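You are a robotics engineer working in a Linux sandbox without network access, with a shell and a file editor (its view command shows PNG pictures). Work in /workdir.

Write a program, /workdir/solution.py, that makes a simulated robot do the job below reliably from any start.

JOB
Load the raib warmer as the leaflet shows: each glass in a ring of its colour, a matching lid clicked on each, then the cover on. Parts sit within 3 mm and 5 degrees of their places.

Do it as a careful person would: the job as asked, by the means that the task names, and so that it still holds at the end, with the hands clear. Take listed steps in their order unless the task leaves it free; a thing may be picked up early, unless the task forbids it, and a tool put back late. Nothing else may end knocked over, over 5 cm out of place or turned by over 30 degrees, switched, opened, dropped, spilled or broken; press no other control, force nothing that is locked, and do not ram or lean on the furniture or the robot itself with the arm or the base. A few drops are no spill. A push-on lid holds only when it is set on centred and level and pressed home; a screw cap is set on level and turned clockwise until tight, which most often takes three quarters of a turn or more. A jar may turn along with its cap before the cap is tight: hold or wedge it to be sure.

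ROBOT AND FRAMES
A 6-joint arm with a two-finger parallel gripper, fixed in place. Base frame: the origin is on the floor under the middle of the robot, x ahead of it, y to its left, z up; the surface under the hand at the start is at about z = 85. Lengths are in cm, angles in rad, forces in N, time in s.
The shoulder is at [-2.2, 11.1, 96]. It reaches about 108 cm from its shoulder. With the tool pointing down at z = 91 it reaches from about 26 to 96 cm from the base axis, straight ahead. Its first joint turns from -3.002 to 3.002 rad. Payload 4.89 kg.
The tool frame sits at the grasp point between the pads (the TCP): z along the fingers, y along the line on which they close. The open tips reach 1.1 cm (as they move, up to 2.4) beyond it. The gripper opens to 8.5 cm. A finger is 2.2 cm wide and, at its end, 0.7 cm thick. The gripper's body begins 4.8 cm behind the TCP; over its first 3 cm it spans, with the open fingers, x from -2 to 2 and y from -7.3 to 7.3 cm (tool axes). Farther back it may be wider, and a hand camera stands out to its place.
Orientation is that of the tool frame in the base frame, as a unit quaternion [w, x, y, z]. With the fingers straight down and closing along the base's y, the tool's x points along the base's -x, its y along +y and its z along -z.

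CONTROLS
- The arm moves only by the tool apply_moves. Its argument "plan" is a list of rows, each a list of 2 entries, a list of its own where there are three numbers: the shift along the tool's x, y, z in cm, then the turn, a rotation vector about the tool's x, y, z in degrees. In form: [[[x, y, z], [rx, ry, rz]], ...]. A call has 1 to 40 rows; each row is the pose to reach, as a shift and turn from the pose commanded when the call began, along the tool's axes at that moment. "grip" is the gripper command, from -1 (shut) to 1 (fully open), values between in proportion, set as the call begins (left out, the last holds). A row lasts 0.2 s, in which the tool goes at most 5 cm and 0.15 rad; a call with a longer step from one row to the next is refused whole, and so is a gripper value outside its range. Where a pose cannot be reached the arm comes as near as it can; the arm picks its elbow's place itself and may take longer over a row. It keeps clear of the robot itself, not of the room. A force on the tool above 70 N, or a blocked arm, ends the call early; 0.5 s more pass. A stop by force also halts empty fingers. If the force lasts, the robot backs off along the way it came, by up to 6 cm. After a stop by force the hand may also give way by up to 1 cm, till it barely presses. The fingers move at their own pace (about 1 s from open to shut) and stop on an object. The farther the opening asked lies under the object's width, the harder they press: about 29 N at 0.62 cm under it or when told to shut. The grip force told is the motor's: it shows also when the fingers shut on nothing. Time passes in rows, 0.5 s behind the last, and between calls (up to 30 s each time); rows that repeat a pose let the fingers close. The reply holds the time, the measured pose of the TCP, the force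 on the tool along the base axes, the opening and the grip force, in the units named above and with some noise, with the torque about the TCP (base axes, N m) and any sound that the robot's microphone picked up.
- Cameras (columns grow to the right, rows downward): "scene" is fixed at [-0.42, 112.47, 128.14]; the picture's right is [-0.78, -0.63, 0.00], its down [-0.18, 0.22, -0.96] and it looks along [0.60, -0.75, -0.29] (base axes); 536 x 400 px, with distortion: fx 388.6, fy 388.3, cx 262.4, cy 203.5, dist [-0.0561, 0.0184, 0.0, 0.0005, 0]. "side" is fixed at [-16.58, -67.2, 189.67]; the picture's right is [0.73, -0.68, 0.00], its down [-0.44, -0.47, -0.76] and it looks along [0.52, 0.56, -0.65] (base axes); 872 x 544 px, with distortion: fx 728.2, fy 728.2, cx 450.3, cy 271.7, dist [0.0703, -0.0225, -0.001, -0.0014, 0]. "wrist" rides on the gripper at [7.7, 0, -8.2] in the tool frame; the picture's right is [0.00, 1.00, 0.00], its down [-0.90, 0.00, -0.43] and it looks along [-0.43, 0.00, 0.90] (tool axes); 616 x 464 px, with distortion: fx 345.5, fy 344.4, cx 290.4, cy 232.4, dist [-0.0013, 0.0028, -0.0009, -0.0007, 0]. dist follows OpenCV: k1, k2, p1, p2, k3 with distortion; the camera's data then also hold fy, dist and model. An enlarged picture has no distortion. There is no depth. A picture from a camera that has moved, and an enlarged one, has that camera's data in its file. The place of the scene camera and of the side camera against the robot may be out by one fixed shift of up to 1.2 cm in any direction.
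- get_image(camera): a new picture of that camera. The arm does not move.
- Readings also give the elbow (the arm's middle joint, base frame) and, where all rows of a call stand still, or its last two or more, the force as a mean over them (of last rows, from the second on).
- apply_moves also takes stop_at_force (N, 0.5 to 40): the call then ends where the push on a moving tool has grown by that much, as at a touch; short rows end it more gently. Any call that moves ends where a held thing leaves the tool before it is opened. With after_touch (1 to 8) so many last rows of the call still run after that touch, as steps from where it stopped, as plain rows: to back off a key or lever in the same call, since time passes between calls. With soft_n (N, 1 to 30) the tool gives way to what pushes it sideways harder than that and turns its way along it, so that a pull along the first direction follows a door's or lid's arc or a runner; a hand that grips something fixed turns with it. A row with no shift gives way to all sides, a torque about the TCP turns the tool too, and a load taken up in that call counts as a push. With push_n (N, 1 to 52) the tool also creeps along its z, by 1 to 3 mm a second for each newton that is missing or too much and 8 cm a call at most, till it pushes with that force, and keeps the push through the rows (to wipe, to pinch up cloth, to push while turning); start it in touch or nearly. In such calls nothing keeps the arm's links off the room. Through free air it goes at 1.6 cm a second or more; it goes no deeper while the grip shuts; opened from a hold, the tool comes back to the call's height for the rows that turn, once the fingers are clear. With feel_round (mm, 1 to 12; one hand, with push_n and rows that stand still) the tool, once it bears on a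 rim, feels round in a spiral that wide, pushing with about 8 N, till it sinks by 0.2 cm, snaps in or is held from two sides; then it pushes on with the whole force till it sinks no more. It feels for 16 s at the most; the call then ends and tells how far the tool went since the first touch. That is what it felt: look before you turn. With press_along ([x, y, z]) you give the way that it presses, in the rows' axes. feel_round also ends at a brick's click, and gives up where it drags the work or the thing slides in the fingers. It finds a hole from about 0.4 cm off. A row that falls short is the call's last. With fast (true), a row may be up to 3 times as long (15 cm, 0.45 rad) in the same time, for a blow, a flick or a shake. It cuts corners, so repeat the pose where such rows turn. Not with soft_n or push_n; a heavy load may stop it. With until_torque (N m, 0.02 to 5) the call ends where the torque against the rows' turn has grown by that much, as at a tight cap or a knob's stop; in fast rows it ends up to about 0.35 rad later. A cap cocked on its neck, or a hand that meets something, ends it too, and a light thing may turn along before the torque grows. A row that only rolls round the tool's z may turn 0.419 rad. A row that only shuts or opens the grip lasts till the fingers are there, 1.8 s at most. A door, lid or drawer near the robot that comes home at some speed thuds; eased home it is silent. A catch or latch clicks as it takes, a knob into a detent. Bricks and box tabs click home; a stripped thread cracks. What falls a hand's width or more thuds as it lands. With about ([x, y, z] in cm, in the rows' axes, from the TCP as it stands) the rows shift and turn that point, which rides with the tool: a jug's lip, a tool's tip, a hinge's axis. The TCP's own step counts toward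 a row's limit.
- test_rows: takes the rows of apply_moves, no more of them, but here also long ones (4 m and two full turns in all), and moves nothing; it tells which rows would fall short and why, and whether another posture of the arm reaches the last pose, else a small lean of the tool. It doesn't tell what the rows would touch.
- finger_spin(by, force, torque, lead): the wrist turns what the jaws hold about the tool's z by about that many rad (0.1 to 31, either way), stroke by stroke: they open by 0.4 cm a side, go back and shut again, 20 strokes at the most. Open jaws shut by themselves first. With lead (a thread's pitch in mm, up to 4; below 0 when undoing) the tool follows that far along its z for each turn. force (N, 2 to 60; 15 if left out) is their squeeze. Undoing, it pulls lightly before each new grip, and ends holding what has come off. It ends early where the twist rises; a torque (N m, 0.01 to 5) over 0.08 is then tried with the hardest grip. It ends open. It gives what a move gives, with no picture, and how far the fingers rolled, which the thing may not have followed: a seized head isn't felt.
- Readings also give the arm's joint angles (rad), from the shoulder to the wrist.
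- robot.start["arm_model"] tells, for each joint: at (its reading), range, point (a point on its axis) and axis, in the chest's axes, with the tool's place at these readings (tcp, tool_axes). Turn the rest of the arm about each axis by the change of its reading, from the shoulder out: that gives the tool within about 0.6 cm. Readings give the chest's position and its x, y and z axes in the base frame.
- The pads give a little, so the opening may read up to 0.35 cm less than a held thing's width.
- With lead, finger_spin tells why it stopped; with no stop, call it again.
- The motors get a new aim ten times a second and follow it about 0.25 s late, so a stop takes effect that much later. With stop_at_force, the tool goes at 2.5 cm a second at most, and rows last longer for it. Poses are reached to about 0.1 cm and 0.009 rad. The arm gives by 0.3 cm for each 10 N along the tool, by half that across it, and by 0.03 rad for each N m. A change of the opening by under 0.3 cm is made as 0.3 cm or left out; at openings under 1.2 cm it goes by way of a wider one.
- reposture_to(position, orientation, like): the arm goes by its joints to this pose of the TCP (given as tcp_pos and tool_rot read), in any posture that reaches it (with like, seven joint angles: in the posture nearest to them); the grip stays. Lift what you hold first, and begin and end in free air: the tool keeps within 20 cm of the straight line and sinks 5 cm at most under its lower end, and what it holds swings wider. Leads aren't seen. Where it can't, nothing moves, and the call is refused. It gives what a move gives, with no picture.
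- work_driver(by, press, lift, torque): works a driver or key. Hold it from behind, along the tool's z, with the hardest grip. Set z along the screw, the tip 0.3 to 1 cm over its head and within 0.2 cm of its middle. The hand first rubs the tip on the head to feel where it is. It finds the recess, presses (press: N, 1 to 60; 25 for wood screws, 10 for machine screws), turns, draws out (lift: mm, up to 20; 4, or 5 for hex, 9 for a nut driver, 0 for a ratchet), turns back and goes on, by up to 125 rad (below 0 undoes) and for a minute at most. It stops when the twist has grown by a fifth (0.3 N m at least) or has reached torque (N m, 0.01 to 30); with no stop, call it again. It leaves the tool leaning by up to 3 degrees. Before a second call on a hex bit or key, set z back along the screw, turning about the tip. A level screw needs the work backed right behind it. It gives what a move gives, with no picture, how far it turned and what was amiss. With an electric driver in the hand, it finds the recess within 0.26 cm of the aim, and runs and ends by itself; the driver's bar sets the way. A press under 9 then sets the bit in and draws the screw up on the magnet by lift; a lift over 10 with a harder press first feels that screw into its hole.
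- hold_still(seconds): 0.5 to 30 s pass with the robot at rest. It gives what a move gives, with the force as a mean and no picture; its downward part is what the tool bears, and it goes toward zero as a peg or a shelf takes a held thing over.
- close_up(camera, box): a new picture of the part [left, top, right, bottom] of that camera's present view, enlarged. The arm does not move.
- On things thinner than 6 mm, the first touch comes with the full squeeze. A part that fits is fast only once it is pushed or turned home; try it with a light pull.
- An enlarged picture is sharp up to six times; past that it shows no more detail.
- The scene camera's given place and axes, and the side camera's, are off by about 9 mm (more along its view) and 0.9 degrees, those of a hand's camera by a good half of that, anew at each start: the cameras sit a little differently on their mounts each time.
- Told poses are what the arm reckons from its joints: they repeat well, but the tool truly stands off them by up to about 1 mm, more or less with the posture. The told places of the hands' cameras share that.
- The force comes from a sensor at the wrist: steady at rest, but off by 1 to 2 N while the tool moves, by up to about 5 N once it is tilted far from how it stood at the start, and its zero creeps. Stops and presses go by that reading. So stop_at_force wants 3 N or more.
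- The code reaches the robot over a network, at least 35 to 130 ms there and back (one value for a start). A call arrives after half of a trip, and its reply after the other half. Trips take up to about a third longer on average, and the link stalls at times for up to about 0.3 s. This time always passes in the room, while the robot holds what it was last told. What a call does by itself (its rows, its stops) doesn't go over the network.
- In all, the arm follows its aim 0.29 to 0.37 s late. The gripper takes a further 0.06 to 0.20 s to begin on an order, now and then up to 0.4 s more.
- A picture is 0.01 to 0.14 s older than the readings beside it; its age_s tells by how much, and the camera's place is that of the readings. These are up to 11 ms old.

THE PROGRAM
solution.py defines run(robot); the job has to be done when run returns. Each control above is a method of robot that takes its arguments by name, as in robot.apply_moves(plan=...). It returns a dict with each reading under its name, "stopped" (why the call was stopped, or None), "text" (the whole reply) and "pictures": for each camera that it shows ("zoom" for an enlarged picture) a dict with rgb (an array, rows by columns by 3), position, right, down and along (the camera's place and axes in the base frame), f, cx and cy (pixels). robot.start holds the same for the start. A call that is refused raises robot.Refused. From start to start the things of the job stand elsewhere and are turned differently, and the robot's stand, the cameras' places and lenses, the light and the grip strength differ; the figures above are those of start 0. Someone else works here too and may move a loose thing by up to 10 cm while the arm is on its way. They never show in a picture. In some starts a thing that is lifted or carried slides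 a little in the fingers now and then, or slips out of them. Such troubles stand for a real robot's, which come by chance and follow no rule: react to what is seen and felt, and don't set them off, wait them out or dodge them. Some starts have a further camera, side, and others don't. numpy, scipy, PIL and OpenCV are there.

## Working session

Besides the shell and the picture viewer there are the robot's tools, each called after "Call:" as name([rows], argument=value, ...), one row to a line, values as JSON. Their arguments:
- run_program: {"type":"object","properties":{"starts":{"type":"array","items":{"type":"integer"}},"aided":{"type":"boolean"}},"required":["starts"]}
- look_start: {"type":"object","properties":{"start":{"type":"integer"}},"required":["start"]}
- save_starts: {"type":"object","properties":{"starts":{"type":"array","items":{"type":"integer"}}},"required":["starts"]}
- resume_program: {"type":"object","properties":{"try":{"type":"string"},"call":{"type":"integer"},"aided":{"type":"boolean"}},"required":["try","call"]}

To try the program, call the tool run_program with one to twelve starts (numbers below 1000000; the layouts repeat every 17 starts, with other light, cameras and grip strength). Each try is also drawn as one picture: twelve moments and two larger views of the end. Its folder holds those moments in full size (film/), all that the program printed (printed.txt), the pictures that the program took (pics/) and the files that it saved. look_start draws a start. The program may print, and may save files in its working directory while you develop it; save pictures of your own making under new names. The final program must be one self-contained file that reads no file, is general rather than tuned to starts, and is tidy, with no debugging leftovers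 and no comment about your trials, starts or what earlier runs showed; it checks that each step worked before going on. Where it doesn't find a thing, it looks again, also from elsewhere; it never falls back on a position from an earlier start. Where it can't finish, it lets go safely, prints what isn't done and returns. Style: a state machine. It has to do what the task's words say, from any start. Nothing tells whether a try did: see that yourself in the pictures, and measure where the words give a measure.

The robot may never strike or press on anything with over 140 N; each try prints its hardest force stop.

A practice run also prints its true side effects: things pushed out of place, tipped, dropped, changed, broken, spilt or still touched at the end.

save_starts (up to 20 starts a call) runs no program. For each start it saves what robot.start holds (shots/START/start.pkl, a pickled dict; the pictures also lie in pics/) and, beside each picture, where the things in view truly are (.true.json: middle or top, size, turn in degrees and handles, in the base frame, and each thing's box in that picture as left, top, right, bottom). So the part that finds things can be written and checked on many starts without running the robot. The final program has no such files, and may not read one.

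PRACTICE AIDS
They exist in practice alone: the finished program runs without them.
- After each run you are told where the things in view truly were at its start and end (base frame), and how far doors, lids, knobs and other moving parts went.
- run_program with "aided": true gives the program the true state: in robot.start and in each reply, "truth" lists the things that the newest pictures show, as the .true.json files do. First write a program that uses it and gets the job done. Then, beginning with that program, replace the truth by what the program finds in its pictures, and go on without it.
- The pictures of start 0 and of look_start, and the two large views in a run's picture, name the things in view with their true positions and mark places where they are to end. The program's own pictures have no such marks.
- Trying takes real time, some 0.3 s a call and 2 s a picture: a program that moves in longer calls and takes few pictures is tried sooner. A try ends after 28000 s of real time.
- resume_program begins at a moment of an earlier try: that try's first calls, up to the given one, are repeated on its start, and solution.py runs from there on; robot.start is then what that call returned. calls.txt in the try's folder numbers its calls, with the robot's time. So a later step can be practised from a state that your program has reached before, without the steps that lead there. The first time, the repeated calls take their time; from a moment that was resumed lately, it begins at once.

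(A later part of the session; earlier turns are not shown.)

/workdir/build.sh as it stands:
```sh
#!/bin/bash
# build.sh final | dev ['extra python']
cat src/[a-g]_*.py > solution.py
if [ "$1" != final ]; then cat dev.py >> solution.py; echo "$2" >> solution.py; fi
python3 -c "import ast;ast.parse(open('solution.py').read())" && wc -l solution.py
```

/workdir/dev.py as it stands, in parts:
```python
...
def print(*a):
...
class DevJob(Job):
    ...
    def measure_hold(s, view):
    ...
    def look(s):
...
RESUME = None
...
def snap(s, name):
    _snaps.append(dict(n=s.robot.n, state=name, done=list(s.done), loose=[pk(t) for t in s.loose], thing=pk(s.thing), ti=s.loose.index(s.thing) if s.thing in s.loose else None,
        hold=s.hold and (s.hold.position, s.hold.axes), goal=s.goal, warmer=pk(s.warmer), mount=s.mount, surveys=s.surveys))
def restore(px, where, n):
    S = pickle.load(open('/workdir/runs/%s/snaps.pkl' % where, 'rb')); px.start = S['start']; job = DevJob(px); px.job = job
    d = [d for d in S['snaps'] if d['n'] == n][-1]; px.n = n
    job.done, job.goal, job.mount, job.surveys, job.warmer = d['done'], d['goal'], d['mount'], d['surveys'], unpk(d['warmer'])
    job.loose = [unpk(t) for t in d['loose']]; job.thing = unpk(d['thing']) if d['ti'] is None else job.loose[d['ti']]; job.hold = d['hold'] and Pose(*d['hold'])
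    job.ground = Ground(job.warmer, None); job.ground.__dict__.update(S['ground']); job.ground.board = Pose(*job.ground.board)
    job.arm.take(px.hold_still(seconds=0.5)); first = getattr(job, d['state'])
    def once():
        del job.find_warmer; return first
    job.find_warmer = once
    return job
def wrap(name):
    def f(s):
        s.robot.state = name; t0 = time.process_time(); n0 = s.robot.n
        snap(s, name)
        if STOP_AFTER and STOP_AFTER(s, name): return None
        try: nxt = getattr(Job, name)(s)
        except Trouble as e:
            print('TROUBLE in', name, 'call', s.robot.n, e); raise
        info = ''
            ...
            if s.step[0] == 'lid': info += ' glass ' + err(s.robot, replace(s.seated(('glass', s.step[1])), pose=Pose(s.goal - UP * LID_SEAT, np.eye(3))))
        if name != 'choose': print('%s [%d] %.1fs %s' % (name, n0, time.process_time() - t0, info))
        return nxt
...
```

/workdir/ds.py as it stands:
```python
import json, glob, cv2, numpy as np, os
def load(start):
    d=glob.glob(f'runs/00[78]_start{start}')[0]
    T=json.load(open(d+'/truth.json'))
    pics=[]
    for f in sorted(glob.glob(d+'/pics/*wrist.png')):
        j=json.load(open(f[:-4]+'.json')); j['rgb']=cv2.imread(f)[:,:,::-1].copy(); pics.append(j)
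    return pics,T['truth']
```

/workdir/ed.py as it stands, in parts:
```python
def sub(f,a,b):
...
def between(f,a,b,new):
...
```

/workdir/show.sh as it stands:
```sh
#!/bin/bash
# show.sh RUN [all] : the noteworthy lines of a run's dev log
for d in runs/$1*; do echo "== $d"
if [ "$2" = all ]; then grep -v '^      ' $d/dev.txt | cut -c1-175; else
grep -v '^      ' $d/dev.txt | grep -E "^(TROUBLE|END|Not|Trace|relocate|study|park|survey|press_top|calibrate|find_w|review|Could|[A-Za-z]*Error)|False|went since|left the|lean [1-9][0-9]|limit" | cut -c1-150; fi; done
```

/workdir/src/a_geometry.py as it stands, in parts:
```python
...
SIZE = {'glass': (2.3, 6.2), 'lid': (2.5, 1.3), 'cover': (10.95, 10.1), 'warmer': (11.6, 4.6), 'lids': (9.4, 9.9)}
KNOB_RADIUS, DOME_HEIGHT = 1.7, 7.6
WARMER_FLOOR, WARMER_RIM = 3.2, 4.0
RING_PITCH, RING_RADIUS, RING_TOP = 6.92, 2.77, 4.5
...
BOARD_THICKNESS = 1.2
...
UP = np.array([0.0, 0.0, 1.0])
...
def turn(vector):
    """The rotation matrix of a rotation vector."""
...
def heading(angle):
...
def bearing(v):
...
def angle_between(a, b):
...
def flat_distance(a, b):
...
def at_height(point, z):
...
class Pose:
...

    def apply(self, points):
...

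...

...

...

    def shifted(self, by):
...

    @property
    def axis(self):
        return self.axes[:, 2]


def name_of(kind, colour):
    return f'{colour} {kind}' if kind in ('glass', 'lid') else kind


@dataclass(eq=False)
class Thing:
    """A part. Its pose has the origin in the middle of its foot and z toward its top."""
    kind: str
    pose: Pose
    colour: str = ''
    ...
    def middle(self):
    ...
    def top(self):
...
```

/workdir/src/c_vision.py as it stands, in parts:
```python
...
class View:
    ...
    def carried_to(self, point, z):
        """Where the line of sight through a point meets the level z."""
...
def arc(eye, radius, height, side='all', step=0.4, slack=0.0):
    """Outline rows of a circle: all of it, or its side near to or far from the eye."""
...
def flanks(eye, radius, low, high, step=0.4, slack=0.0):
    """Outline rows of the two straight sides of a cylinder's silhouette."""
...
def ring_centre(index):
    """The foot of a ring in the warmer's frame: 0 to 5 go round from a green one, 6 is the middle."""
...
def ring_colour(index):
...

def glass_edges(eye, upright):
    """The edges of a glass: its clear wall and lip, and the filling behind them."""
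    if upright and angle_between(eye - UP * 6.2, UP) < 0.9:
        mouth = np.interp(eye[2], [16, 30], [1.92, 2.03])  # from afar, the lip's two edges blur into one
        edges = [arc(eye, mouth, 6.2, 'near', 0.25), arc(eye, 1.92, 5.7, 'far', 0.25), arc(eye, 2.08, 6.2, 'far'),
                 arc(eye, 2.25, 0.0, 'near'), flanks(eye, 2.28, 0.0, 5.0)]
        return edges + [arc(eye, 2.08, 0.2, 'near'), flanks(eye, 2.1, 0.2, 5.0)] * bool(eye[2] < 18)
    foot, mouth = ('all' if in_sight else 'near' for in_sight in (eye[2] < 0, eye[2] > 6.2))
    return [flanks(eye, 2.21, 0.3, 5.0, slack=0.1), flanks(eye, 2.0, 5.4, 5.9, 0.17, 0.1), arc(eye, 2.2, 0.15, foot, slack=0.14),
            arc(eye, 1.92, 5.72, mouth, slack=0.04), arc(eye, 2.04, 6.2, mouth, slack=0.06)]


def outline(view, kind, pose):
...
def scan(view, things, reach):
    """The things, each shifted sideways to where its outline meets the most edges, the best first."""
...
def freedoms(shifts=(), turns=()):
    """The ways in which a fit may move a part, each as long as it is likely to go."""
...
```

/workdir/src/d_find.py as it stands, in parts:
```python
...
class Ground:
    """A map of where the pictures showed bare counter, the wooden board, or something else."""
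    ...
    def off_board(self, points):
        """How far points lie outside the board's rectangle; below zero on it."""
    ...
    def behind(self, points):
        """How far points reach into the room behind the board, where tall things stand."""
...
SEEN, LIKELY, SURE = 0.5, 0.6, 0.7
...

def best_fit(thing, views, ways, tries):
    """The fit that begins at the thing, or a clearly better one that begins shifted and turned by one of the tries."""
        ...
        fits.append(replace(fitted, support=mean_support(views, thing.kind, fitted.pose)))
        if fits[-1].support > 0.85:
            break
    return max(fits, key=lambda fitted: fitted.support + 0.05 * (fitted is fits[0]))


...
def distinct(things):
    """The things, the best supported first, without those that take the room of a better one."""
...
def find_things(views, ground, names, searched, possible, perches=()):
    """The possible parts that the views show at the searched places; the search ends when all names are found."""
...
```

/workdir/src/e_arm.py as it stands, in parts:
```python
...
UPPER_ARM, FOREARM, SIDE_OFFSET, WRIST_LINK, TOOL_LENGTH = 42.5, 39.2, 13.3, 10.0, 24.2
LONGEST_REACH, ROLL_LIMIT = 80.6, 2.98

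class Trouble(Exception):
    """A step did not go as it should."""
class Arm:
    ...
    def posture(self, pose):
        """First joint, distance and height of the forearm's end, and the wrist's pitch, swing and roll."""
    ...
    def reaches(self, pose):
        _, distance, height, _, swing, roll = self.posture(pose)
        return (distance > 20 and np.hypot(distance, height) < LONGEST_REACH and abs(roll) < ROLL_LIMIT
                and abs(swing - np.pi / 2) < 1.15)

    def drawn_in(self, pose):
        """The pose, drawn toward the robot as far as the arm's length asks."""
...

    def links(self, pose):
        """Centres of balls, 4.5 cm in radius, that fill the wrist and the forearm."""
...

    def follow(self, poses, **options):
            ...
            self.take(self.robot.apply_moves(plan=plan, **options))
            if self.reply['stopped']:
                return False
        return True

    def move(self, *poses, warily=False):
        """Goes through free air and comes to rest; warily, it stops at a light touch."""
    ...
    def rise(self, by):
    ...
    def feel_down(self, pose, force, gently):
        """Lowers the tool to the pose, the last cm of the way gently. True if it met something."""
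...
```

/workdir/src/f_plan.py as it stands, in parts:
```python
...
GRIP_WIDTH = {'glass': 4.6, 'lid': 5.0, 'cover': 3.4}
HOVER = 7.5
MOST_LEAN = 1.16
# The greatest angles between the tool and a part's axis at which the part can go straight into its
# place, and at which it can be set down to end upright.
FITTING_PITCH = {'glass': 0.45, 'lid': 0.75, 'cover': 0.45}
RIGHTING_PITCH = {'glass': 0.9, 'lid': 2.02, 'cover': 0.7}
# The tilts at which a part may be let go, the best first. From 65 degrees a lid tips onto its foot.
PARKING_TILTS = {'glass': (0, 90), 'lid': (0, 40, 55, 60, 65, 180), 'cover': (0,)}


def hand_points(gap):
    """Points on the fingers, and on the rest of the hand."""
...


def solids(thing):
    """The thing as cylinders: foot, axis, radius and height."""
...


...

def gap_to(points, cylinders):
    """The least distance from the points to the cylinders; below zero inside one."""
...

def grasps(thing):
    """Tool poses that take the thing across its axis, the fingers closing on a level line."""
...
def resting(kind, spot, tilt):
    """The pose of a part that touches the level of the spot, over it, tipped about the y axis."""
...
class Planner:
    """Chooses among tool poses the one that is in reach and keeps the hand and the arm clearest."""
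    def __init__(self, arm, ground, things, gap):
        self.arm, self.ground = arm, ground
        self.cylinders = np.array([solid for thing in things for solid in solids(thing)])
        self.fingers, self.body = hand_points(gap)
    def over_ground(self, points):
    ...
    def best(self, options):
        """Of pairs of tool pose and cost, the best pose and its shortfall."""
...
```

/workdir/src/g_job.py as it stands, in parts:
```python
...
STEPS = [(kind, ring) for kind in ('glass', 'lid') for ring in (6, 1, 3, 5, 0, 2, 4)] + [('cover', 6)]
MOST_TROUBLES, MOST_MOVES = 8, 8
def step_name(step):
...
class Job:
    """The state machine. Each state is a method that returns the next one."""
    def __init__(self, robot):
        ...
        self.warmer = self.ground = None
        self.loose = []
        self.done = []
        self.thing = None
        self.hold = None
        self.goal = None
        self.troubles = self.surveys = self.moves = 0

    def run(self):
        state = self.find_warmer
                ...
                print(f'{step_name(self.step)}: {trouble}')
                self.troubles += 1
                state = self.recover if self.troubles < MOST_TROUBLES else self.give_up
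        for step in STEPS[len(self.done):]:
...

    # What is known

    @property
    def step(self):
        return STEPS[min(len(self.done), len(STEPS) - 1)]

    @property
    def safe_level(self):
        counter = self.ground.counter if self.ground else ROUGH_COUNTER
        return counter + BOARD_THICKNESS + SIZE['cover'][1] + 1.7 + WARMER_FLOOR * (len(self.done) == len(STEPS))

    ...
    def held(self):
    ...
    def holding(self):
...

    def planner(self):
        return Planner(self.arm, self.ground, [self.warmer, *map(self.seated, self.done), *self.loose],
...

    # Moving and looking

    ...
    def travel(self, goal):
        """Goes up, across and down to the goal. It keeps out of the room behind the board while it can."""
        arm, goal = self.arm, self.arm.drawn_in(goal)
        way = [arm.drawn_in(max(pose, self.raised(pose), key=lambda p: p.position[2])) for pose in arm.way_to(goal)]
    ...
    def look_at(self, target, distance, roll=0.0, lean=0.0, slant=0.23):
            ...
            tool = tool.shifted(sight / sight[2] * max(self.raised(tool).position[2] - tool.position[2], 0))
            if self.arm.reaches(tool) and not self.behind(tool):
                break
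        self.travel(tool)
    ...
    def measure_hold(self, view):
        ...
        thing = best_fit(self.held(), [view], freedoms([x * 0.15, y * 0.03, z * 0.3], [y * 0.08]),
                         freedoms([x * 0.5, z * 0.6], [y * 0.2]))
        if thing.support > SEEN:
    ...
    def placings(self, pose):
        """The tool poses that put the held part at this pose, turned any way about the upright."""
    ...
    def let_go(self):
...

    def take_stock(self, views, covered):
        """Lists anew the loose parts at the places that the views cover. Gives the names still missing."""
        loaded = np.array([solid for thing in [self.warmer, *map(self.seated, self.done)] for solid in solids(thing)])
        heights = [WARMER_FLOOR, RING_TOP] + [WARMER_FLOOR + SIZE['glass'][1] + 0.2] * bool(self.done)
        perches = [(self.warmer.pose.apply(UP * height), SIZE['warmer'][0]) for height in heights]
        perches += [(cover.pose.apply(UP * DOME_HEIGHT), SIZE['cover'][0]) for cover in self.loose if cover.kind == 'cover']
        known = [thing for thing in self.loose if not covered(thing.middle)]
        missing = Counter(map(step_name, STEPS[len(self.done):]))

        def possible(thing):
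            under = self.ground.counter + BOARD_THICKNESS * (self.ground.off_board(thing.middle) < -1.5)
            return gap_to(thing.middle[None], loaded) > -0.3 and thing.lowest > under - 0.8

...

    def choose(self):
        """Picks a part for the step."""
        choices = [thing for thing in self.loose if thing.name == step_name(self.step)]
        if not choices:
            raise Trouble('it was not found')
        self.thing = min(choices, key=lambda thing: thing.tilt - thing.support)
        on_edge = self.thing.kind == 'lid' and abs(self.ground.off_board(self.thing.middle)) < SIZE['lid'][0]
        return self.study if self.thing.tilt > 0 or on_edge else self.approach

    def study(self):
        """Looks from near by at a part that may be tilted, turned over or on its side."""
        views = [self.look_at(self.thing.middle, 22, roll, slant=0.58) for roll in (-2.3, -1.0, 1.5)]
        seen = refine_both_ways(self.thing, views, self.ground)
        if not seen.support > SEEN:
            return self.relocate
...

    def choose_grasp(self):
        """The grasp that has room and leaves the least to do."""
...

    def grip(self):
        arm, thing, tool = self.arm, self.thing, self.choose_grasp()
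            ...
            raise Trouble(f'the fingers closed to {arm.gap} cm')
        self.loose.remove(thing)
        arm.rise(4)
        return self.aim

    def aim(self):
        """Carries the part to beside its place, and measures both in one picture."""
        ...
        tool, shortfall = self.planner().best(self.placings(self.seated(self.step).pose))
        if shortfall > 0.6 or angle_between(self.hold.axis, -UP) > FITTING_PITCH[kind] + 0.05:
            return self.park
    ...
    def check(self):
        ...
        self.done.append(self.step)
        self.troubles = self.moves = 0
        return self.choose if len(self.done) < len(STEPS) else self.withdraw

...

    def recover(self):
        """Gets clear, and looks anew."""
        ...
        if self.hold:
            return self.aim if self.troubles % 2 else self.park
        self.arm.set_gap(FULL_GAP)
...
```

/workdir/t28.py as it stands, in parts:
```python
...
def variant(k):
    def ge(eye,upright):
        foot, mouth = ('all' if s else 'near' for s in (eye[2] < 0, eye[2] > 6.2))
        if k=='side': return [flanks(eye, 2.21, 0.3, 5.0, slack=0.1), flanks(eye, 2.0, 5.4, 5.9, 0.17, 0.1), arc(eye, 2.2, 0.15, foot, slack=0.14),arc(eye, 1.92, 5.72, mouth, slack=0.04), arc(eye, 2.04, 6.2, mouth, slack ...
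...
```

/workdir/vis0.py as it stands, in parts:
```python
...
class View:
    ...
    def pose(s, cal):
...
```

```bash
cd /workdir && python3 - <<'E'
from ed import *
between('c','def glass_edges(','    foot, mouth =','''def glass_edges(eye, upright):
    """The edges of a glass: its clear wall and lip, and the filling behind them."""
    slant = angle_between(eye - UP * 6.2, UP)
    if upright and slant < 1.35 and np.linalg.norm(eye) < 18:
        return [arc(eye, 1.92, 6.2, 'near', 0.25), arc(eye, 1.92, 5.7, 'far', 0.25), arc(eye, 2.08, 6.2),
                flanks(eye, 2.21, 0.3, 5.0, slack=0.1), arc(eye, 2.1, 0.3, 'near', 0.2, 0.02),
                arc(eye, 2.28, 0.03, 'near', 0.2, 0.02)]
    if upright and slant < 0.9:
        mouth = np.interp(eye[2], [16, 30], [1.92, 2.03])  # from afar, the lip's two edges blur into one
        return [arc(eye, mouth, 6.2, 'near', 0.25), arc(eye, 1.92, 5.7, 'far', 0.25), arc(eye, 2.08, 6.2, 'far'),
                arc(eye, 2.25, 0.0, 'near'), flanks(eye, 2.28, 0.0, 5.0)]
''')
sub('d','def best_fit(thing, views, ways, tries):','def best_fit(thing, views, ways, tries, enough=0.85):')
sub('d','.support > 0.85:','.support > enough:')
sub('d',"fitted.support + 0.05 * (fitted is fits[0])","fitted.support + (1 - enough) / 3 * (fitted is fits[0])")
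between('f','# The greatest angles','def hand_points','''# The greatest angles between the tool and a part's axis at which the part can go straight into its
# place, at which it can be set down to end upright, and at which it can be laid on its side.
PITCHES = {'glass': (0.45, 0.9, 2.42), 'lid': (0.75, 2.25), 'cover': (0.45, 0.7)}
# The tilts at which a part may be let go, the best first. From 65 degrees a lid tips onto its foot.
PARKING_TILTS = {'glass': (0, 90, 180), 'lid': (0, 40, 55, 60, 65, 180), 'cover': (0,)}


''')
sub('g',"""        self.goal = None
        self.troubles =""","""        self.goal = self.taken_at = None
        self.mishaps = []
        self.troubles =""")
between('g',"                self.troubles += 1\n","    # What is known","""                self.mishaps.append(self.arm.pose)
                state = self.recover if len(self.mishaps) < MOST_TROUBLES else self.give_up
        for step in self.to_do:
            print(f'Not done: the {step_name(step)} is not in its place.')

""")
sub('g',"self.troubles = self.surveys = self.moves = 0","self.surveys = self.moves = 0")
sub('g',"""    def step(self):
        return STEPS[min(len(self.done), len(STEPS) - 1)]
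""","""    def to_do(self):
        return [step for step in STEPS if step not in self.done]

    @property
    def step(self):
        return (self.to_do + STEPS[-1:])[0]
""")
sub('g',"WARMER_FLOOR * (len(self.done) == len(STEPS))","WARMER_FLOOR * (not self.to_do)")
between('g',"    def planner(self):","    # Moving and looking",'''    @property
    def loaded(self):
        return [self.warmer, *map(self.seated, self.done)]

    def planner(self, things=None):
        return Planner(self.arm, self.ground, things or self.loaded + self.loose, GRIP_WIDTH[self.thing.kind] + 1.2)

    def effort(self, tool):
        """A cost for leaning the tool, for turning it from how it stands, and for doing again what went wrong."""
        again = sum(np.linalg.norm(tool.axes - other.axes) < 0.7 and flat_distance(tool.position, other.position) < 6
                    for other in self.mishaps)
        return angle_between(tool.axis, -UP) + 0.1 * np.linalg.norm(tool.axes - self.arm.pose.axes) + 0.6 * again

''')
sub('g',"""                         freedoms([x * 0.5, z * 0.6], [y * 0.2]))""","""                         freedoms([x * 0.4, UP * 0.5, UP * 1.0, UP * 1.5], [y * 0.2]), enough=0.93)""")
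between('g',"        loaded = np.array([solid for","        self.loose = []\n        for thing in [thing",'''        heights = [WARMER_FLOOR, RING_TOP] + [WARMER_FLOOR + SIZE['glass'][1] + 0.2] * bool(self.done)
        perches = [(self.warmer.pose.apply(UP * height), SIZE['warmer'][0]) for height in heights]
        perches += [(cover.pose.apply(UP * DOME_HEIGHT), SIZE['cover'][0]) for cover in self.loose if cover.kind == 'cover']
        known = [thing for thing in self.loose if not covered(thing.middle)]
        missing = Counter(map(step_name, self.to_do))
        found = find_things(views, self.ground, missing, covered, self.possible)
        lacking = missing - Counter(thing.name for thing in known + found if thing.support > LIKELY)
        found = distinct(found + find_things(views, self.ground, lacking, covered, self.possible, perches))
''')
sub('g',"    def take_stock(self, views, covered):",'''    def possible(self, thing):
        """False for a part that would be sunk in something, or that is just a loaded part or a ring seen again."""
        rings = [Thing('lid', Pose(self.warmer.pose.apply(ring_centre(ring)), np.eye(3)), ring_colour(ring))
                 for kind, ring in self.to_do if kind == 'glass']
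        again = any(other.name == thing.name and flat_distance(view.carried_to(thing.top, other.top[2]), other.top) < 1.2
                    for view in thing.views[:1] for other in self.loaded + rings)
        level = self.ground.counter + BOARD_THICKNESS * (self.ground.off_board(thing.middle) < -1.5)
        return not again and thing.lowest > level - 0.8 and gap_to(thing.middle[None], solids(self.loaded)) > -0.3

    def take_stock(self, views, covered):''')
between('f','def solids(thing):','def gap_to(','''def solids(things):
    """The things as cylinders: rows of foot, axis, radius and height."""
    return np.array([[*thing.pose.position, *thing.pose.axis, *size] for thing in things for size in drums(thing.kind)])


def drums(kind):
    radius, height = SIZE[kind]
    return [(radius, DOME_HEIGHT), (KNOB_RADIUS, height)] if kind == 'cover' else [(radius, height)]


def rim_points(thing):
    """Points round the foot and the top of a thing."""
    return thing.pose.apply(np.array([at_height(radius * heading(angle), z) for radius, height in drums(thing.kind)
                                      for z in (0, height) for angle in np.arange(16) * np.pi / 8]))


''')
sub('f',"np.array([solid for thing in things for solid in solids(thing)])","solids(things)")
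between('g',"    def choose(self):","    def study(self):",'''    def choose(self):
        """Picks a part for the step, or else the loose part that is in its way."""
        choices = [thing for thing in self.loose if thing.name == step_name(self.step)]
        if not choices:
            raise Trouble('it was not found')
        self.thing = min(choices, key=lambda thing: thing.tilt - thing.support)
        if self.best_grasp(self.loaded + self.loose)[1] > 0.6:
            tool, shortfall = self.best_grasp(self.loaded)
            if shortfall < 0.3:
                self.thing = max(self.loose, key=lambda thing: self.planner([thing]).shortfall(tool))
        on_edge = self.thing.kind == 'lid' and abs(self.ground.off_board(self.thing.middle)) < SIZE['lid'][0]
        return self.study if self.thing.tilt > 0 or on_edge else self.approach

''')
between('g',"    def choose_grasp(self):","    def grip(self):",'''    def best_grasp(self, things):
        """The grasp that has room among the things and leaves the least to do, and its shortfall."""
        limits, axis = PITCHES[self.thing.kind], self.thing.pose.axis

        def cost(tool):
            pitch = angle_between(tool.axis, -axis)
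            regrasps = (pitch > limits[0]) + 2.5 * sum(pitch > limit for limit in limits[1:])
            return self.effort(tool) + 1.5 * min(pitch, limits[0]) + regrasps

        return self.planner(things).best((tool, cost(tool)) for tool in grasps(self.thing))

    def choose_grasp(self):
        tool, shortfall = self.best_grasp(self.loaded + self.loose)
        if shortfall > 1.5:
            raise Trouble('the hand has no room to take it')
        return tool

''')
sub('g',"""        self.loose.remove(thing)
        arm.rise(4)
        return self.aim
""","""        self.loose.remove(thing)
        self.taken_at = arm.pose
        arm.rise(4)
        return self.aim
""")
sub('g',"""        if shortfall > 0.6 or angle_between(self.hold.axis, -UP) > FITTING_PITCH[kind] + 0.05:""","""        if (self.thing.name != step_name(self.step) or shortfall > 0.6
                or angle_between(self.hold.axis, -UP) > PITCHES[kind][0] + 0.05):""")
between('g',"        self.troubles = self.moves = 0\n","    def recover(self):",'''        self.mishaps, self.moves = [], 0
        return self.choose if self.to_do else self.withdraw

    def free_spots(self):
        """Bare places on the counter in front of the board, the best first.

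        A part of this step is best set down near by, and one that was in the way far from where it was.
        """
        ground, radius, spots = self.ground, SIZE[self.thing.kind][0], []
        farther = -0.05 if self.thing.name == step_name(self.step) else 0.15
        for along in np.arange(-45, 46, 7.5):
            spot = ground.board.apply(np.array([along, -ground.board_half[1] - 14, 0]))
            near = np.linalg.norm(ground.places - spot, axis=2) < radius + 3
            room = min([flat_distance(spot, thing.middle) - SIZE[thing.kind][0] for thing in [self.warmer, *self.loose]])
            if (ground.bare[near].sum() > 0.8 * ground.seen[near].sum() and room > radius + 1.5
                    and 42 < flat_distance(spot, self.arm.shoulder) < 80):
                spots.append((min(room - radius, 12) + farther * flat_distance(spot, self.taken_at.position), spot))
        return [spot for _, spot in sorted(spots, key=lambda pair: -pair[0])]

    def parking(self):
        """The tool pose that sets the held part down on a free spot, as nearly upright as the hand can turn it.

        A glass on its side is laid across the arm's line, where the hand can lean toward its mouth.
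        """
        planner, kind = self.planner(), self.thing.kind
        for tilt in np.radians(PARKING_TILTS[kind]):
            for spot in self.free_spots():
                outward = heading(bearing(spot - self.arm.shoulder)) * (kind == 'glass')
                tool, shortfall = planner.best(
                    (tool, cost + 2 * abs((tool @ self.hold).axis @ outward))
                    for side in {tilt, -tilt} for tool, cost in self.placings(resting(kind, spot, side))
                    if angle_between(tool.axis, -UP) < MOST_LEAN)
                if shortfall < 0.3:
                    return tool
        return self.taken_at

    def set_down(self):
        """Sets the held part down on a free spot, or where it was taken, and lets go."""
        arm = self.arm
        self.travel(self.parking().shifted(UP * HOVER))
        self.measure_hold(self.look())
        tool = self.parking()
        self.travel(tool.shifted(UP * 4))
        if not arm.feel_down(tool.shifted(-UP * 1.0), 4, 1.8) or not self.holding():
            raise Trouble('it was not set down')
        self.thing = replace(self.held(), views=[], support=1.0)
        self.let_go()

    def park(self):
        """Sets the part down, to take it anew in a better way or at its turn."""
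        self.moves += 1
        if self.moves > MOST_MOVES:
            raise Trouble('it cannot be taken so that it fits its place')
        self.set_down()
        thing = self.thing
        if thing.tilt < 0.2:
            thing.pose = Pose(at_height(thing.middle, self.ground.level(thing.middle)), np.eye(3))
        elif thing.kind == 'lid':
            return self.relocate
        self.loose.append(thing)
        return self.choose

''')
sub('g',"self.aim if self.troubles % 2 else self.park","self.aim if len(self.mishaps) % 2 else self.park")
sub('g',"""                self.moves = 0
                self.park()
""","""                self.set_down()
""")
sub('dev.py',"hold=s.hold and (s.hold.position, s.hold.axes), goal=s.goal,","hold=s.hold and (s.hold.position, s.hold.axes), taken=s.taken_at and (s.taken_at.position, s.taken_at.axes), goal=s.goal,")
sub('dev.py',"job.hold = d['hold'] and Pose(*d['hold'])","job.hold = d['hold'] and Pose(*d['hold']); job.taken_at = d.get('taken') and Pose(*d['taken'])")
sub('dev.py',"        if name != 'choose': print(","        if name == 'choose': info = s.thing.name\n        if name != 'choose' or s.thing.name != step_name(s.step): print(")
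E
grep -n "FITTING_PITCH\|RIGHTING\|troubles\|len(self.done)" src/*.py; grep -n "TROUBLE" runs/014_start111/dev.txt | head -3;  grep -v '^      ' runs/014_start111/dev.txt | grep -B8 -m1 TROUBLE
```

```text
211:TROUBLE in approach call 326 the hand has no room to take it
219:TROUBLE in approach call 349 the hand has no room to take it
227:TROUBLE in approach call 372 the hand has no room to take it
   inspect s0.88 off [-0.05  0.09  0.07] err [-0.09 -0.02  0.03] tilt 2/0
check [310] 0.0s 
   there True s0.88 moved [-0.03  0.03 -0.  ] err [-0.08 -0.03  0.07] tilt 0/0
approach [312] 0.2s green lid [68.62 80.57 85.67] err [-0.08 -0.03  0.07] tilt 0/0
   ~ 317 [68.56 80.18 87.55] F [-1.2, -0.3, -0.1] gap 6.29 []
   there False s0.34 moved [0. 0. 0.] err [-4.28 -2.73  0.07] tilt 0/0
grip [314] 0.2s 
relocate [319] 0.4s 
TROUBLE in approach call 326 the hand has no room to take it
```

```bash
cd /workdir && python3 - <<'E'
from ed import *
sub('dev.py',"def restore(px, where, n):","def restore(px, where, n, state=None):")
sub('dev.py',"if d['n'] == n][-1]","if d['n'] == n and state in (None, d['state'])][-1]")
E
./build.sh dev "RESUME=('014_start111',326,'choose')"; head -5 runs/014_start111/calls.txt; sed -n 324,329p runs/014_start111/calls.txt | cut -c1-150
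```

```text
1632 solution.py
1 3.5 s apply_moves
2 3.6 s get_image
3 5.4 s apply_moves
4 5.5 s get_image
5 10.2 s apply_moves
324 629.5 s get_image
325 632.8 s apply_moves
326 632.9 s get_image
327 634.2 s apply_moves
328 635.2 s apply_moves
329 640.3 s apply_moves
```

Call:
resume_program(try="014_start111", call=326, aided=true)

```text
start 111: the program ran to its end; ended at 947 s after 182 calls; force stops 0; side effects: none; picture: runs/015_start111/film.png
truly, at the start (base frame, cm): raib warmer middle [57.6, 27.7, 88.5], turned -2.0 degrees; white raib glass middle [64.2, 9.0, 89.3], turned -90.0 degrees; pink raib glass middle [71.1, 9.4, 89.3], turned 114.0 degrees; green raib glass middle [75.0, -0.1, 89.3], turned -93.0 degrees; pink raib glass middle [64.2, 1.0, 89.3], turned -90.0 degrees; green raib glass middle [64.2, -7.0, 89.3], turned -90.0 degrees; pink raib glass middle [74.0, -11.6, 89.3], turned -141.0 degrees; green raib glass middle [66.6, -13.8, 89.3], turned -110.0 degrees; warmer cover middle [64.2, 52.0, 91.2], turned -90.0 degrees; white lid middle [61.6, 68.2, 86.8], turned 8.0 degrees; pink lid middle [72.4, 68.5, 86.8], turned -90.0 degrees; green lid middle [68.7, 80.6, 85.6], turned -84.0 degrees; pink lid middle [51.9, -15.7, 86.8], turned -21.0 degrees; green lid middle [55.0, 2.8, 86.8], turned -102.0 degrees; pink lid middle [59.7, -15.0, 86.8], turned -90.0 degrees; green lid middle [40.8, -1.3, 85.6], turned 165.0 degrees
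truly, at the end (base frame, cm): raib warmer middle [57.6, 27.7, 88.5], turned -2.0 degrees; white raib glass middle [57.5, 27.8, 92.5], turned -91.0 degrees; pink raib glass middle [53.9, 21.8, 92.5], turned 114.0 degrees; green raib glass middle [60.8, 21.7, 92.5], turned 22.0 degrees; pink raib glass middle [54.4, 33.8, 92.5], turned -120.0 degrees; green raib glass middle [50.7, 28.0, 92.5], turned -80.0 degrees; pink raib glass middle [64.4, 27.6, 92.5], turned -143.0 degrees; green raib glass middle [61.2, 33.7, 92.5], turned -106.0 degrees; warmer cover middle [64.2, 52.0, 91.2], turned -90.0 degrees; white lid middle [57.5, 27.8, 95.5], turned 8.0 degrees; pink lid middle [54.4, 33.8, 95.5], turned -93.0 degrees; green lid middle [72.9, 83.3, 85.6], turned -80.0 degrees; pink lid middle [64.4, 27.6, 95.5], turned -23.0 degrees; green lid middle [55.0, 2.8, 86.8], turned -102.0 degrees; pink lid middle [53.9, 21.8, 95.5], turned -91.0 degrees; green lid middle [61.2, 33.7, 95.5], turned -147.0 degrees
END done 12 calls 506 clock 947.3 troubles 6
```

```bash
cd /workdir; ./show.sh 015 all | head -70
```

```text
== runs/015_start111
TROUBLE in approach call 327 the hand has no room to take it
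green lid: the hand has no room to take it
recover [327] 0.0s 
   ~ 348 [ 23.78   3.85 108.23] F [0.5, 0.5, 0.6] gap 8.47 ['out of reach, approached as far as the arm can: row 10 (row ']
green lid: row 1 steps farther than a row can; nothing moved
recover [348] 0.0s 
   warmer True s0.68 moved [-0.03  0.04  0.  ] err [-0.1   0.05  0.02] tilt 0/0
survey [350] 3.6s 
TROUBLE in approach call 375 the hand has no room to take it
green lid: the hand has no room to take it
recover [375] 0.0s 
   warmer True s0.69 moved [ 0.05 -0.04  0.  ] err [-0.05  0.01  0.02] tilt 0/0
survey [377] 1.9s 
TROUBLE in approach call 402 the hand has no room to take it
green lid: the hand has no room to take it
recover [402] 0.0s 
   warmer True s0.67 moved [0.   0.03 0.  ] err [-0.05  0.04  0.02] tilt 0/0
survey [404] 2.0s 
TROUBLE in approach call 429 the hand has no room to take it
green lid: the hand has no room to take it
recover [429] 0.0s 
   ~ 450 [ 18.76   2.19 107.02] F [-0.2, 0.2, -0.3] gap 8.47 ['out of reach, approached as far as the arm can: row 22 (row ']
green lid: row 1 steps farther than a row can; nothing moved
recover [450] 0.0s 
   warmer True s0.66 moved [-0.04 -0.01  0.  ] err [-0.08  0.03  0.02] tilt 0/0
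survey [452] 4.6s 
TROUBLE in approach call 478 the hand has no room to take it
green lid: the hand has no room to take it
recover [478] 0.0s 
   warmer True s0.64 moved [-0.01  0.04  0.  ] err [-0.1   0.07  0.02] tilt 0/0
survey [480] 2.2s 
TROUBLE in approach call 505 the hand has no room to take it
green lid: the hand has no room to take it
withdraw [505] 0.0s 
give_up [505] 0.0s 
Not done: the green lid is not in its place.
Not done: the green lid is not in its place.
Not done: the cover is not in its place.
END done 12 calls 506 clock 947.3
```

```bash
cd /workdir && cat > oj.py <<'E'
"""offline job from a snapshot"""
from rp import *
def unpk(a): return a and Thing(a[0], Pose(a[1], a[2]), a[3], [], a[4])
def job_at(where,n,state=None):
    S=pickle.load(open(sorted(glob.glob('/workdir/runs/%s*'%where))[0]+'/snaps.pkl','rb'))
    class R: start=S['start']
    job=Job(R); d=[d for d in S['snaps'] if d['n']==n and state in (None,d['state'])][-1]
    job.done,job.goal,job.mount,job.surveys,job.warmer=d['done'],d['goal'],d['mount'],d['surveys'],unpk(d['warmer'])
    job.loose=[unpk(t) for t in d['loose']]; job.thing=unpk(d['thing']) if d['ti'] is None else job.loose[d['ti']]; job.hold=d['hold'] and Pose(*d['hold']); job.taken_at=d.get('taken') and Pose(*d['taken'])
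    job.ground=Ground(job.warmer,None); job.ground.__dict__.update(S['ground']); job.ground.board=Pose(*job.ground.board)
    return job
def room(pl,tool):
    f,b,l=tool.apply(pl.fingers),tool.apply(pl.body),pl.arm.links(tool)
    return np.array([gap_to(f,pl.cylinders)-.5,pl.over_ground(f)-.2,gap_to(b,pl.cylinders)-1,pl.over_ground(b)-1,gap_to(l,pl.cylinders)-5.5,pl.over_ground(l)-5.5])
E
python3 - <<'E'
from oj import *
j=job_at('014_start111',326,'choose'); j.choose(); print(j.thing.name,j.thing.middle,j.arm.shoulder,[(t.name,t.middle,t.support) for t in j.loose])
for th in (j.loaded+j.loose,j.loaded):
    t0=time.time(); tool,s=j.best_grasp(th); print(s,time.time()-t0)
    if tool: print(np.degrees(angle_between(tool.axis,-UP)),room(j.planner(th),tool),j.arm.posture(tool),j.arm.links(tool)[[0,9,14,18]])
for tool in grasps(j.thing):
    p=j.arm.posture(tool)
    if np.hypot(p[1],p[2])<81 and abs(p[5])<1: print('%.0f'%np.degrees(angle_between(tool.axis,-UP)),p,np.hypot(p[1],p[2]),room(j.planner(j.loaded),tool))
E
```

```text
green lid [72.89 83.29 85.67] [ 6.02  0.   96.01] [('green lid', array([72.89, 83.29, 85.67]), 0.956989247311828), ('green lid', array([54.91,  2.76, 86.87]), 0.9427282668124658), ('cover', array([64.1 , 52.01, 91.27]), 0.7394676590356758)]
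4.958576425955092 0.15683269500732422
50.0 [ 0.1   0.16  2.35  0.78 -4.96  1.52] [ 0.71 80.1  -0.53  0.84  1.31  2.92] [[ 37.74  27.19 103.78]
 [ 66.83  52.13  95.48]
 [ 58.18  62.22  95.48]
 [ 63.22  66.55 102.96]]
0.3797447315264879 0.15309476852416992
50.0 [39.56  0.16 29.17  0.78 -0.38  1.52] [ 0.71 80.1  -0.53  0.84  1.31  2.92] [[ 37.74  27.19 103.78]
 [ 66.83  52.13  95.48]
 [ 58.18  62.22  95.48]
 [ 63.22  66.55 102.96]]
65 [ 0.84 80.28 -7.67  1.12  1.85  0.14] 80.64126138097119 [37.31  0.11 30.68 -4.58  3.56 -4.87]
65 [ 0.79 79.01 -7.74  1.13  1.65  0.04] 79.38379682826088 [37.6   0.11 28.85 -4.58  1.93 -4.97]
65 [ 0.74 78.43 -7.74  1.13  1.45 -0.06] 78.80719407717393 [38.17  0.11 27.68 -4.58 -0.39 -6.16]
65 [ 0.69 78.57 -7.64  1.11  1.25 -0.15] 78.94277787790293 [38.99  0.11 27.24 -4.58 -3.13 -6.04]
65 [ 0.65 79.4  -7.43  1.06  1.06 -0.27] 79.74386471551686 [40.    0.11 27.58 -4.58 -5.68 -5.77]
60 [ 0.83 80.47 -5.25  1.03  1.84  0.16] 80.6444829795687 [37.42  0.13 30.94 -3.52  4.14 -2.93]
60 [ 0.79 79.29 -5.35  1.05  1.65  0.05] 79.47393300095311 [37.73  0.13 29.2  -3.52  2.47 -3.65]
60 [ 0.74 78.75 -5.34  1.04  1.46 -0.07] 78.92837632882842 [38.32  0.13 28.09 -3.52  0.02 -3.64]
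60 [ 0.7  78.86 -5.22  1.02  1.27 -0.18] 79.03672707147277 [39.14  0.13 27.69 -3.84 -2.32 -3.48]
60 [ 0.66 79.61 -4.95  0.97  1.09 -0.31] 79.76158747843127 [40.15  0.13 28.05 -3.84 -4.32 -3.14]
55 [ 0.83 80.87 -2.88  0.94  1.82  0.18] 80.92432876287039 [37.56  0.15 31.35 -2.44  4.66 -1.  ]
55 [ 0.79 79.79 -3.    0.96  1.64  0.05] 79.84218231720067 [37.9   0.15 29.71 -2.44  2.7  -1.16]
55 [ 0.74 79.28 -2.98  0.96  1.47 -0.07] 79.33345219135083 [38.5   0.15 28.68 -2.62  0.66 -1.14]
55 [ 0.7  79.37 -2.84  0.93  1.29 -0.2 ] 79.42458440421674 [39.33  0.15 28.34 -3.01 -1.24 -0.95]
55 [ 0.67 80.05 -2.53  0.88  1.12 -0.34] 80.08902012409696 [40.35  0.15 28.27 -3.56 -2.9  -0.55]
50 [ 0.79 80.48 -0.7   0.87  1.64  0.06] 80.48136760980525 [38.09  0.16 30.37 -1.41  2.92  1.29]
50 [ 0.75 80.01 -0.69  0.87  1.47 -0.08] 80.01434634058796 [38.71  0.16 29.28 -2.23  1.24  1.31]
50 [ 0.71 80.1  -0.53  0.84  1.31 -0.22] 80.09686261415544 [39.56  0.16 28.48 -2.54 -0.38  1.52]
50 [ 0.67 80.71 -0.19  0.79  1.16 -0.37] 80.71273619243242 [40.58  0.16 28.39 -2.54 -2.02  1.97]
45 [ 0.75 80.94  1.53  0.78  1.48 -0.09] 80.9582051400614 [38.96  0.18 29.49 -1.45  1.44  3.71]
```

```bash
cd /workdir && python3 - <<'E'
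from ed import *
between('g',"        if self.best_grasp(self.loaded + self.loose)[1] > 0.6:","        on_edge =","""        crowded = self.best_grasp(self.loaded + self.loose)[1]
        if crowded > 0.6:
            tool, shortfall = self.best_grasp(self.loaded)
            if shortfall < min(crowded - 0.5, MOST_SHORTFALL):
                self.thing = max(self.loose, key=lambda thing: self.planner([thing]).shortfall(tool))
""")
sub('g',"        if shortfall > 1.5:\n","        if shortfall > MOST_SHORTFALL:\n")
sub('f',"MOST_LEAN = 1.16\n","MOST_LEAN, MOST_SHORTFALL = 1.16, 1.5\n")
between('e',"    def drawn_in(self, pose):","    def links(",'''    def within_reach(self, pose):
        """The pose, moved toward the robot or away from it as far as the arm's length asks."""
        swivel, distance, height = self.posture(pose)[:3]
        farthest = np.sqrt((LONGEST_REACH + 0.3) ** 2 - height ** 2)
        return pose.shifted((np.clip(distance, SHORTEST_REACH - 0.3, farthest) - distance) * heading(swivel))

''')
sub('e',"LONGEST_REACH, ROLL_LIMIT = 80.6, 2.98","SHORTEST_REACH, LONGEST_REACH, ROLL_LIMIT = 20.0, 80.6, 2.98")
sub('e',"(distance > 20 and","(distance > SHORTEST_REACH and")
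sub('e',"""            if self.reply['stopped']:
                return False
""","""            if self.reply['stopped']:
                return False
            if np.linalg.norm(path[first:first + 22][-1].position - self.pose.position) > 3:
                raise Trouble('the arm fell short of its way')
""")
sub('g',"""            if self.arm.reaches(tool) and not self.behind(tool):
                break""","""            if self.arm.posture(tool)[1] < SHORTEST_REACH or (self.arm.reaches(tool) and not self.behind(tool)):
                break""")
E
sed -i 's/drawn_in/within_reach/g' src/*.py; grep -n "stopped" src/*.py; grep -h "out of reach" runs/01*/dev.txt | head; ./build.sh dev "RESUME=('014_start111',326,'choose')"
```

```text
src/e_arm.py:75:        """Goes through the poses, with the rows cut to length. True if nothing stopped the tool."""
src/e_arm.py:88:            if self.reply['stopped']:
src/e_arm.py:97:            raise Trouble(f"the arm was stopped ({self.reply['stopped']})")
   ~ 402 [ 25.06  28.77 119.65] F [-0.2, -0.8, -1.5] gap 3.35 ['out of reach, approached as far as the arm can: row 15 (row ']
   ~ 348 [ 23.78   3.85 108.23] F [0.5, 0.5, 0.6] gap 8.47 ['out of reach, approached as far as the arm can: row 10 (row ']
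   ~ 450 [ 18.76   2.19 107.02] F [-0.2, 0.2, -0.3] gap 8.47 ['out of reach, approached as far as the arm can: row 22 (row ']
1636 solution.py
```

Call:
resume_program(try="014_start111", call=326, aided=true)

```text
start 111: the program ran to its end; ended at 803 s after 92 calls; force stops 0; side effects: none; picture: runs/016_start111/film.png
truly, at the start (base frame, cm): raib warmer middle [57.6, 27.7, 88.5], turned -2.0 degrees; white raib glass middle [64.2, 9.0, 89.3], turned -90.0 degrees; pink raib glass middle [71.1, 9.4, 89.3], turned 114.0 degrees; green raib glass middle [75.0, -0.1, 89.3], turned -93.0 degrees; pink raib glass middle [64.2, 1.0, 89.3], turned -90.0 degrees; green raib glass middle [64.2, -7.0, 89.3], turned -90.0 degrees; pink raib glass middle [74.0, -11.6, 89.3], turned -141.0 degrees; green raib glass middle [66.6, -13.8, 89.3], turned -110.0 degrees; warmer cover middle [64.2, 52.0, 91.2], turned -90.0 degrees; white lid middle [61.6, 68.2, 86.8], turned 8.0 degrees; pink lid middle [72.4, 68.5, 86.8], turned -90.0 degrees; green lid middle [68.7, 80.6, 85.6], turned -84.0 degrees; pink lid middle [51.9, -15.7, 86.8], turned -21.0 degrees; green lid middle [55.0, 2.8, 86.8], turned -102.0 degrees; pink lid middle [59.7, -15.0, 86.8], turned -90.0 degrees; green lid middle [40.8, -1.3, 85.6], turned 165.0 degrees
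truly, at the end (base frame, cm): raib warmer middle [57.6, 27.7, 88.5], turned -2.0 degrees; white raib glass middle [57.5, 27.8, 92.5], turned -91.0 degrees; green raib glass middle [60.8, 21.7, 92.5], turned 22.0 degrees; pink raib glass middle [54.4, 33.8, 92.5], turned -120.0 degrees; green raib glass middle [50.7, 28.0, 92.5], turned -80.0 degrees; pink raib glass middle [64.4, 27.6, 92.5], turned -143.0 degrees; green raib glass middle [61.2, 33.7, 92.5], turned -106.0 degrees; warmer cover middle [57.6, 27.8, 94.4], turned -90.0 degrees; white lid middle [57.5, 27.8, 95.5], turned 8.0 degrees; pink lid middle [54.4, 33.8, 95.5], turned -93.0 degrees; green lid middle [50.7, 28.0, 95.5], turned -65.0 degrees; pink lid middle [64.4, 27.6, 95.5], turned -23.0 degrees; green lid middle [60.8, 21.7, 95.5], turned -102.0 degrees; pink lid middle [53.9, 21.8, 95.5], turned -91.0 degrees; green lid middle [61.2, 33.7, 95.5], turned -147.0 degrees; raib board middle [64.2, 26.5, 85.6], turned -90.0 degrees
END done 15 calls 418 clock 802.6 troubles 0
```

```bash
cd /workdir; ./show.sh 016 all | head -70
```

```text
== runs/016_start111
choose [327] 0.3s cover
   there True s0.81 moved [ 0.03 -0.01 -0.  ] err [-0.08 -0.    0.06] tilt 0/0
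approach [327] 0.2s cover [64.12 52.   91.26] err [-0.08 -0.    0.06] tilt 0/0
   ~ 332 [64.14 52.04 96.59] F [-0.4, 0.1, 0.5] gap 4.66 []
   there True s0.66 moved [-0.03 -0.02 -0.  ] err [-0.11 -0.02  0.06] tilt 0/0
grip [329] 0.2s gap 3.37 lean 0 pitch 0 roll -48
aim [335] 0.0s 
   hold s0.71 change [ 0.03 -0.    0.  ] 0.1 err [-0.1   0.02  0.  ] tilt 0/0
   ~ 339 [37.92 71.39 95.4 ] F [-0.4, 0.0, -1.4] gap 3.37 ['stopped in row 10:']
park [335] 0.2s tilt 0 lean 0
   ~ 345 [72.54 82.6  94.89] F [-1.7, -0.8, -0.5] gap 8.51 []
   there True s0.98 moved [ 0.03  0.02 -0.  ] err [0.02 0.01 0.07] tilt 0/0
approach [342] 0.2s green lid [72.92 83.31 85.67] err [0.02 0.01 0.07] tilt 0/0
   ~ 349 [72.51 82.59 87.41] F [-1.7, -0.5, -1.1] gap 6.33 []
   there True s0.96 moved [ 0.02  0.03 -0.  ] err [0.05 0.04 0.07] tilt 0/0
grip [346] 0.2s gap 5.0 lean 50 pitch 50 roll 167
aim [352] 0.0s 
   hold s1.00 change [0.06 0.   0.03] 0.6 err [-0.09  0.07  0.02] tilt 0/0
   ~ 358 [38.34 40.38 87.44] F [-1.0, -0.4, 0.0] gap 5.0 ['stopped in row 9: ']
park [352] 0.2s tilt 0 lean 50
   there True s0.92 moved [-0.1  -0.12  0.  ] err [-0.09 -0.05  0.07] tilt 0/0
approach [361] 0.2s green lid [38.01 41.15 85.67] err [-0.09 -0.05  0.07] tilt 0/0
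   ~ 367 [37.98 41.15 87.32] F [0.0, 0.4, 0.2] gap 6.33 []
   there True s0.87 moved [-0.03  0.03 -0.  ] err [-0.12 -0.02  0.06] tilt 0/0
grip [364] 0.1s gap 5.0 lean 0 pitch 0 roll 7
   hold s0.93 change [0.02 0.   0.02] 0.4 err [-0.13 -0.04 -0.06] tilt 0/0
   warmer True s0.81 moved [0.01 0.04 0.  ] err [-0.06  0.05  0.02] tilt 0/0
aim [370] 0.2s goal [50.67 27.96 94.82] glass err [-0.03 -0.04  0.02] tilt 0/0
   ~ 374 [50.65 27.97 97.27] F [0.4, 0.1, 1.0] gap 5.0 ['stopped in row 10:']
set_in [372] 0.0s 
   ~ 375 [50.66 27.97 97.14] F [0.4, 0.0, 1.5] gap 5.0 ['heard: snap', 'stopped in row 10:']
press_held [374] 0.0s 
   inspect s0.93 off [0.05 0.02 0.02] err [-0.05 -0.02 -0.01] tilt 3/0
check [379] 0.0s 
   there True s0.77 moved [ 0.    0.04 -0.  ] err [-0.08  0.01  0.07] tilt 0/0
approach [381] 0.1s green lid [54.92  2.81 86.87] err [-0.08  0.01  0.07] tilt 0/0
   ~ 386 [54.88  2.79 88.48] F [0.3, 0.3, 0.1] gap 6.33 []
   there True s0.93 moved [-0.04  0.02 -0.  ] err [-0.13  0.03  0.06] tilt 0/0
grip [383] 0.1s gap 5.0 lean 0 pitch 0 roll -12
   hold s0.95 change [-0.    0.    0.04] 0.2 err [-0.14 -0.04 -0.07] tilt 0/0
   warmer True s0.85 moved [-0.   -0.04  0.  ] err [-0.06  0.02  0.02] tilt 0/0
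aim [389] 0.1s goal [60.71 21.64 94.82] glass err [-0.09 -0.06  0.02] tilt 0/0
   ~ 393 [60.73 21.67 97.22] F [0.2, -0.1, 0.8] gap 5.0 ['stopped in row 11:']
set_in [391] 0.0s 
   ~ 394 [60.73 21.66 97.12] F [-0.2, 0.2, 1.3] gap 5.0 ['heard: snap', 'stopped in row 10:']
press_held [393] 0.0s 
   inspect s0.91 off [-0.11  0.06  0.02] err [-0.11 -0.03 -0.01] tilt 2/0
check [398] 0.0s 
   there True s0.82 moved [-0.05  0.05 -0.01] err [-0.05 -0.05  0.06] tilt 0/0
approach [400] 0.2s cover [37.85 71.35 90.06] err [-0.05 -0.05  0.06] tilt 0/0
   ~ 405 [37.83 71.41 95.42] F [-0.2, 0.0, 0.7] gap 4.74 []
   there True s0.70 moved [-0.02  0.   -0.01] err [-0.06 -0.05  0.05] tilt 0/0
grip [402] 0.2s gap 3.37 lean 0 pitch 0 roll 6
   hold s0.53 change [ 0.02 -0.   -0.01] 0.5 err [-0.07 -0.02  0.03] tilt 0/0
   warmer True s0.75 moved [-0.08  0.02  0.  ] err [-0.15  0.04  0.02] tilt 0/0
aim [408] 0.2s goal [57.45 27.74 89.42]
   ~ 412 [57.6  27.76 99.94] F [-0.1, 0.2, -1.8] gap 3.37 ['stopped in row 12:']
set_in [410] 0.0s 
   inspect s0.58 off [-0.02 -0.1   0.03] err [-0.11 -0.1   0.09] tilt 1/0
check [415] 0.1s 
withdraw [417] 0.0s 
END done 15 calls 418 clock 802.6
```

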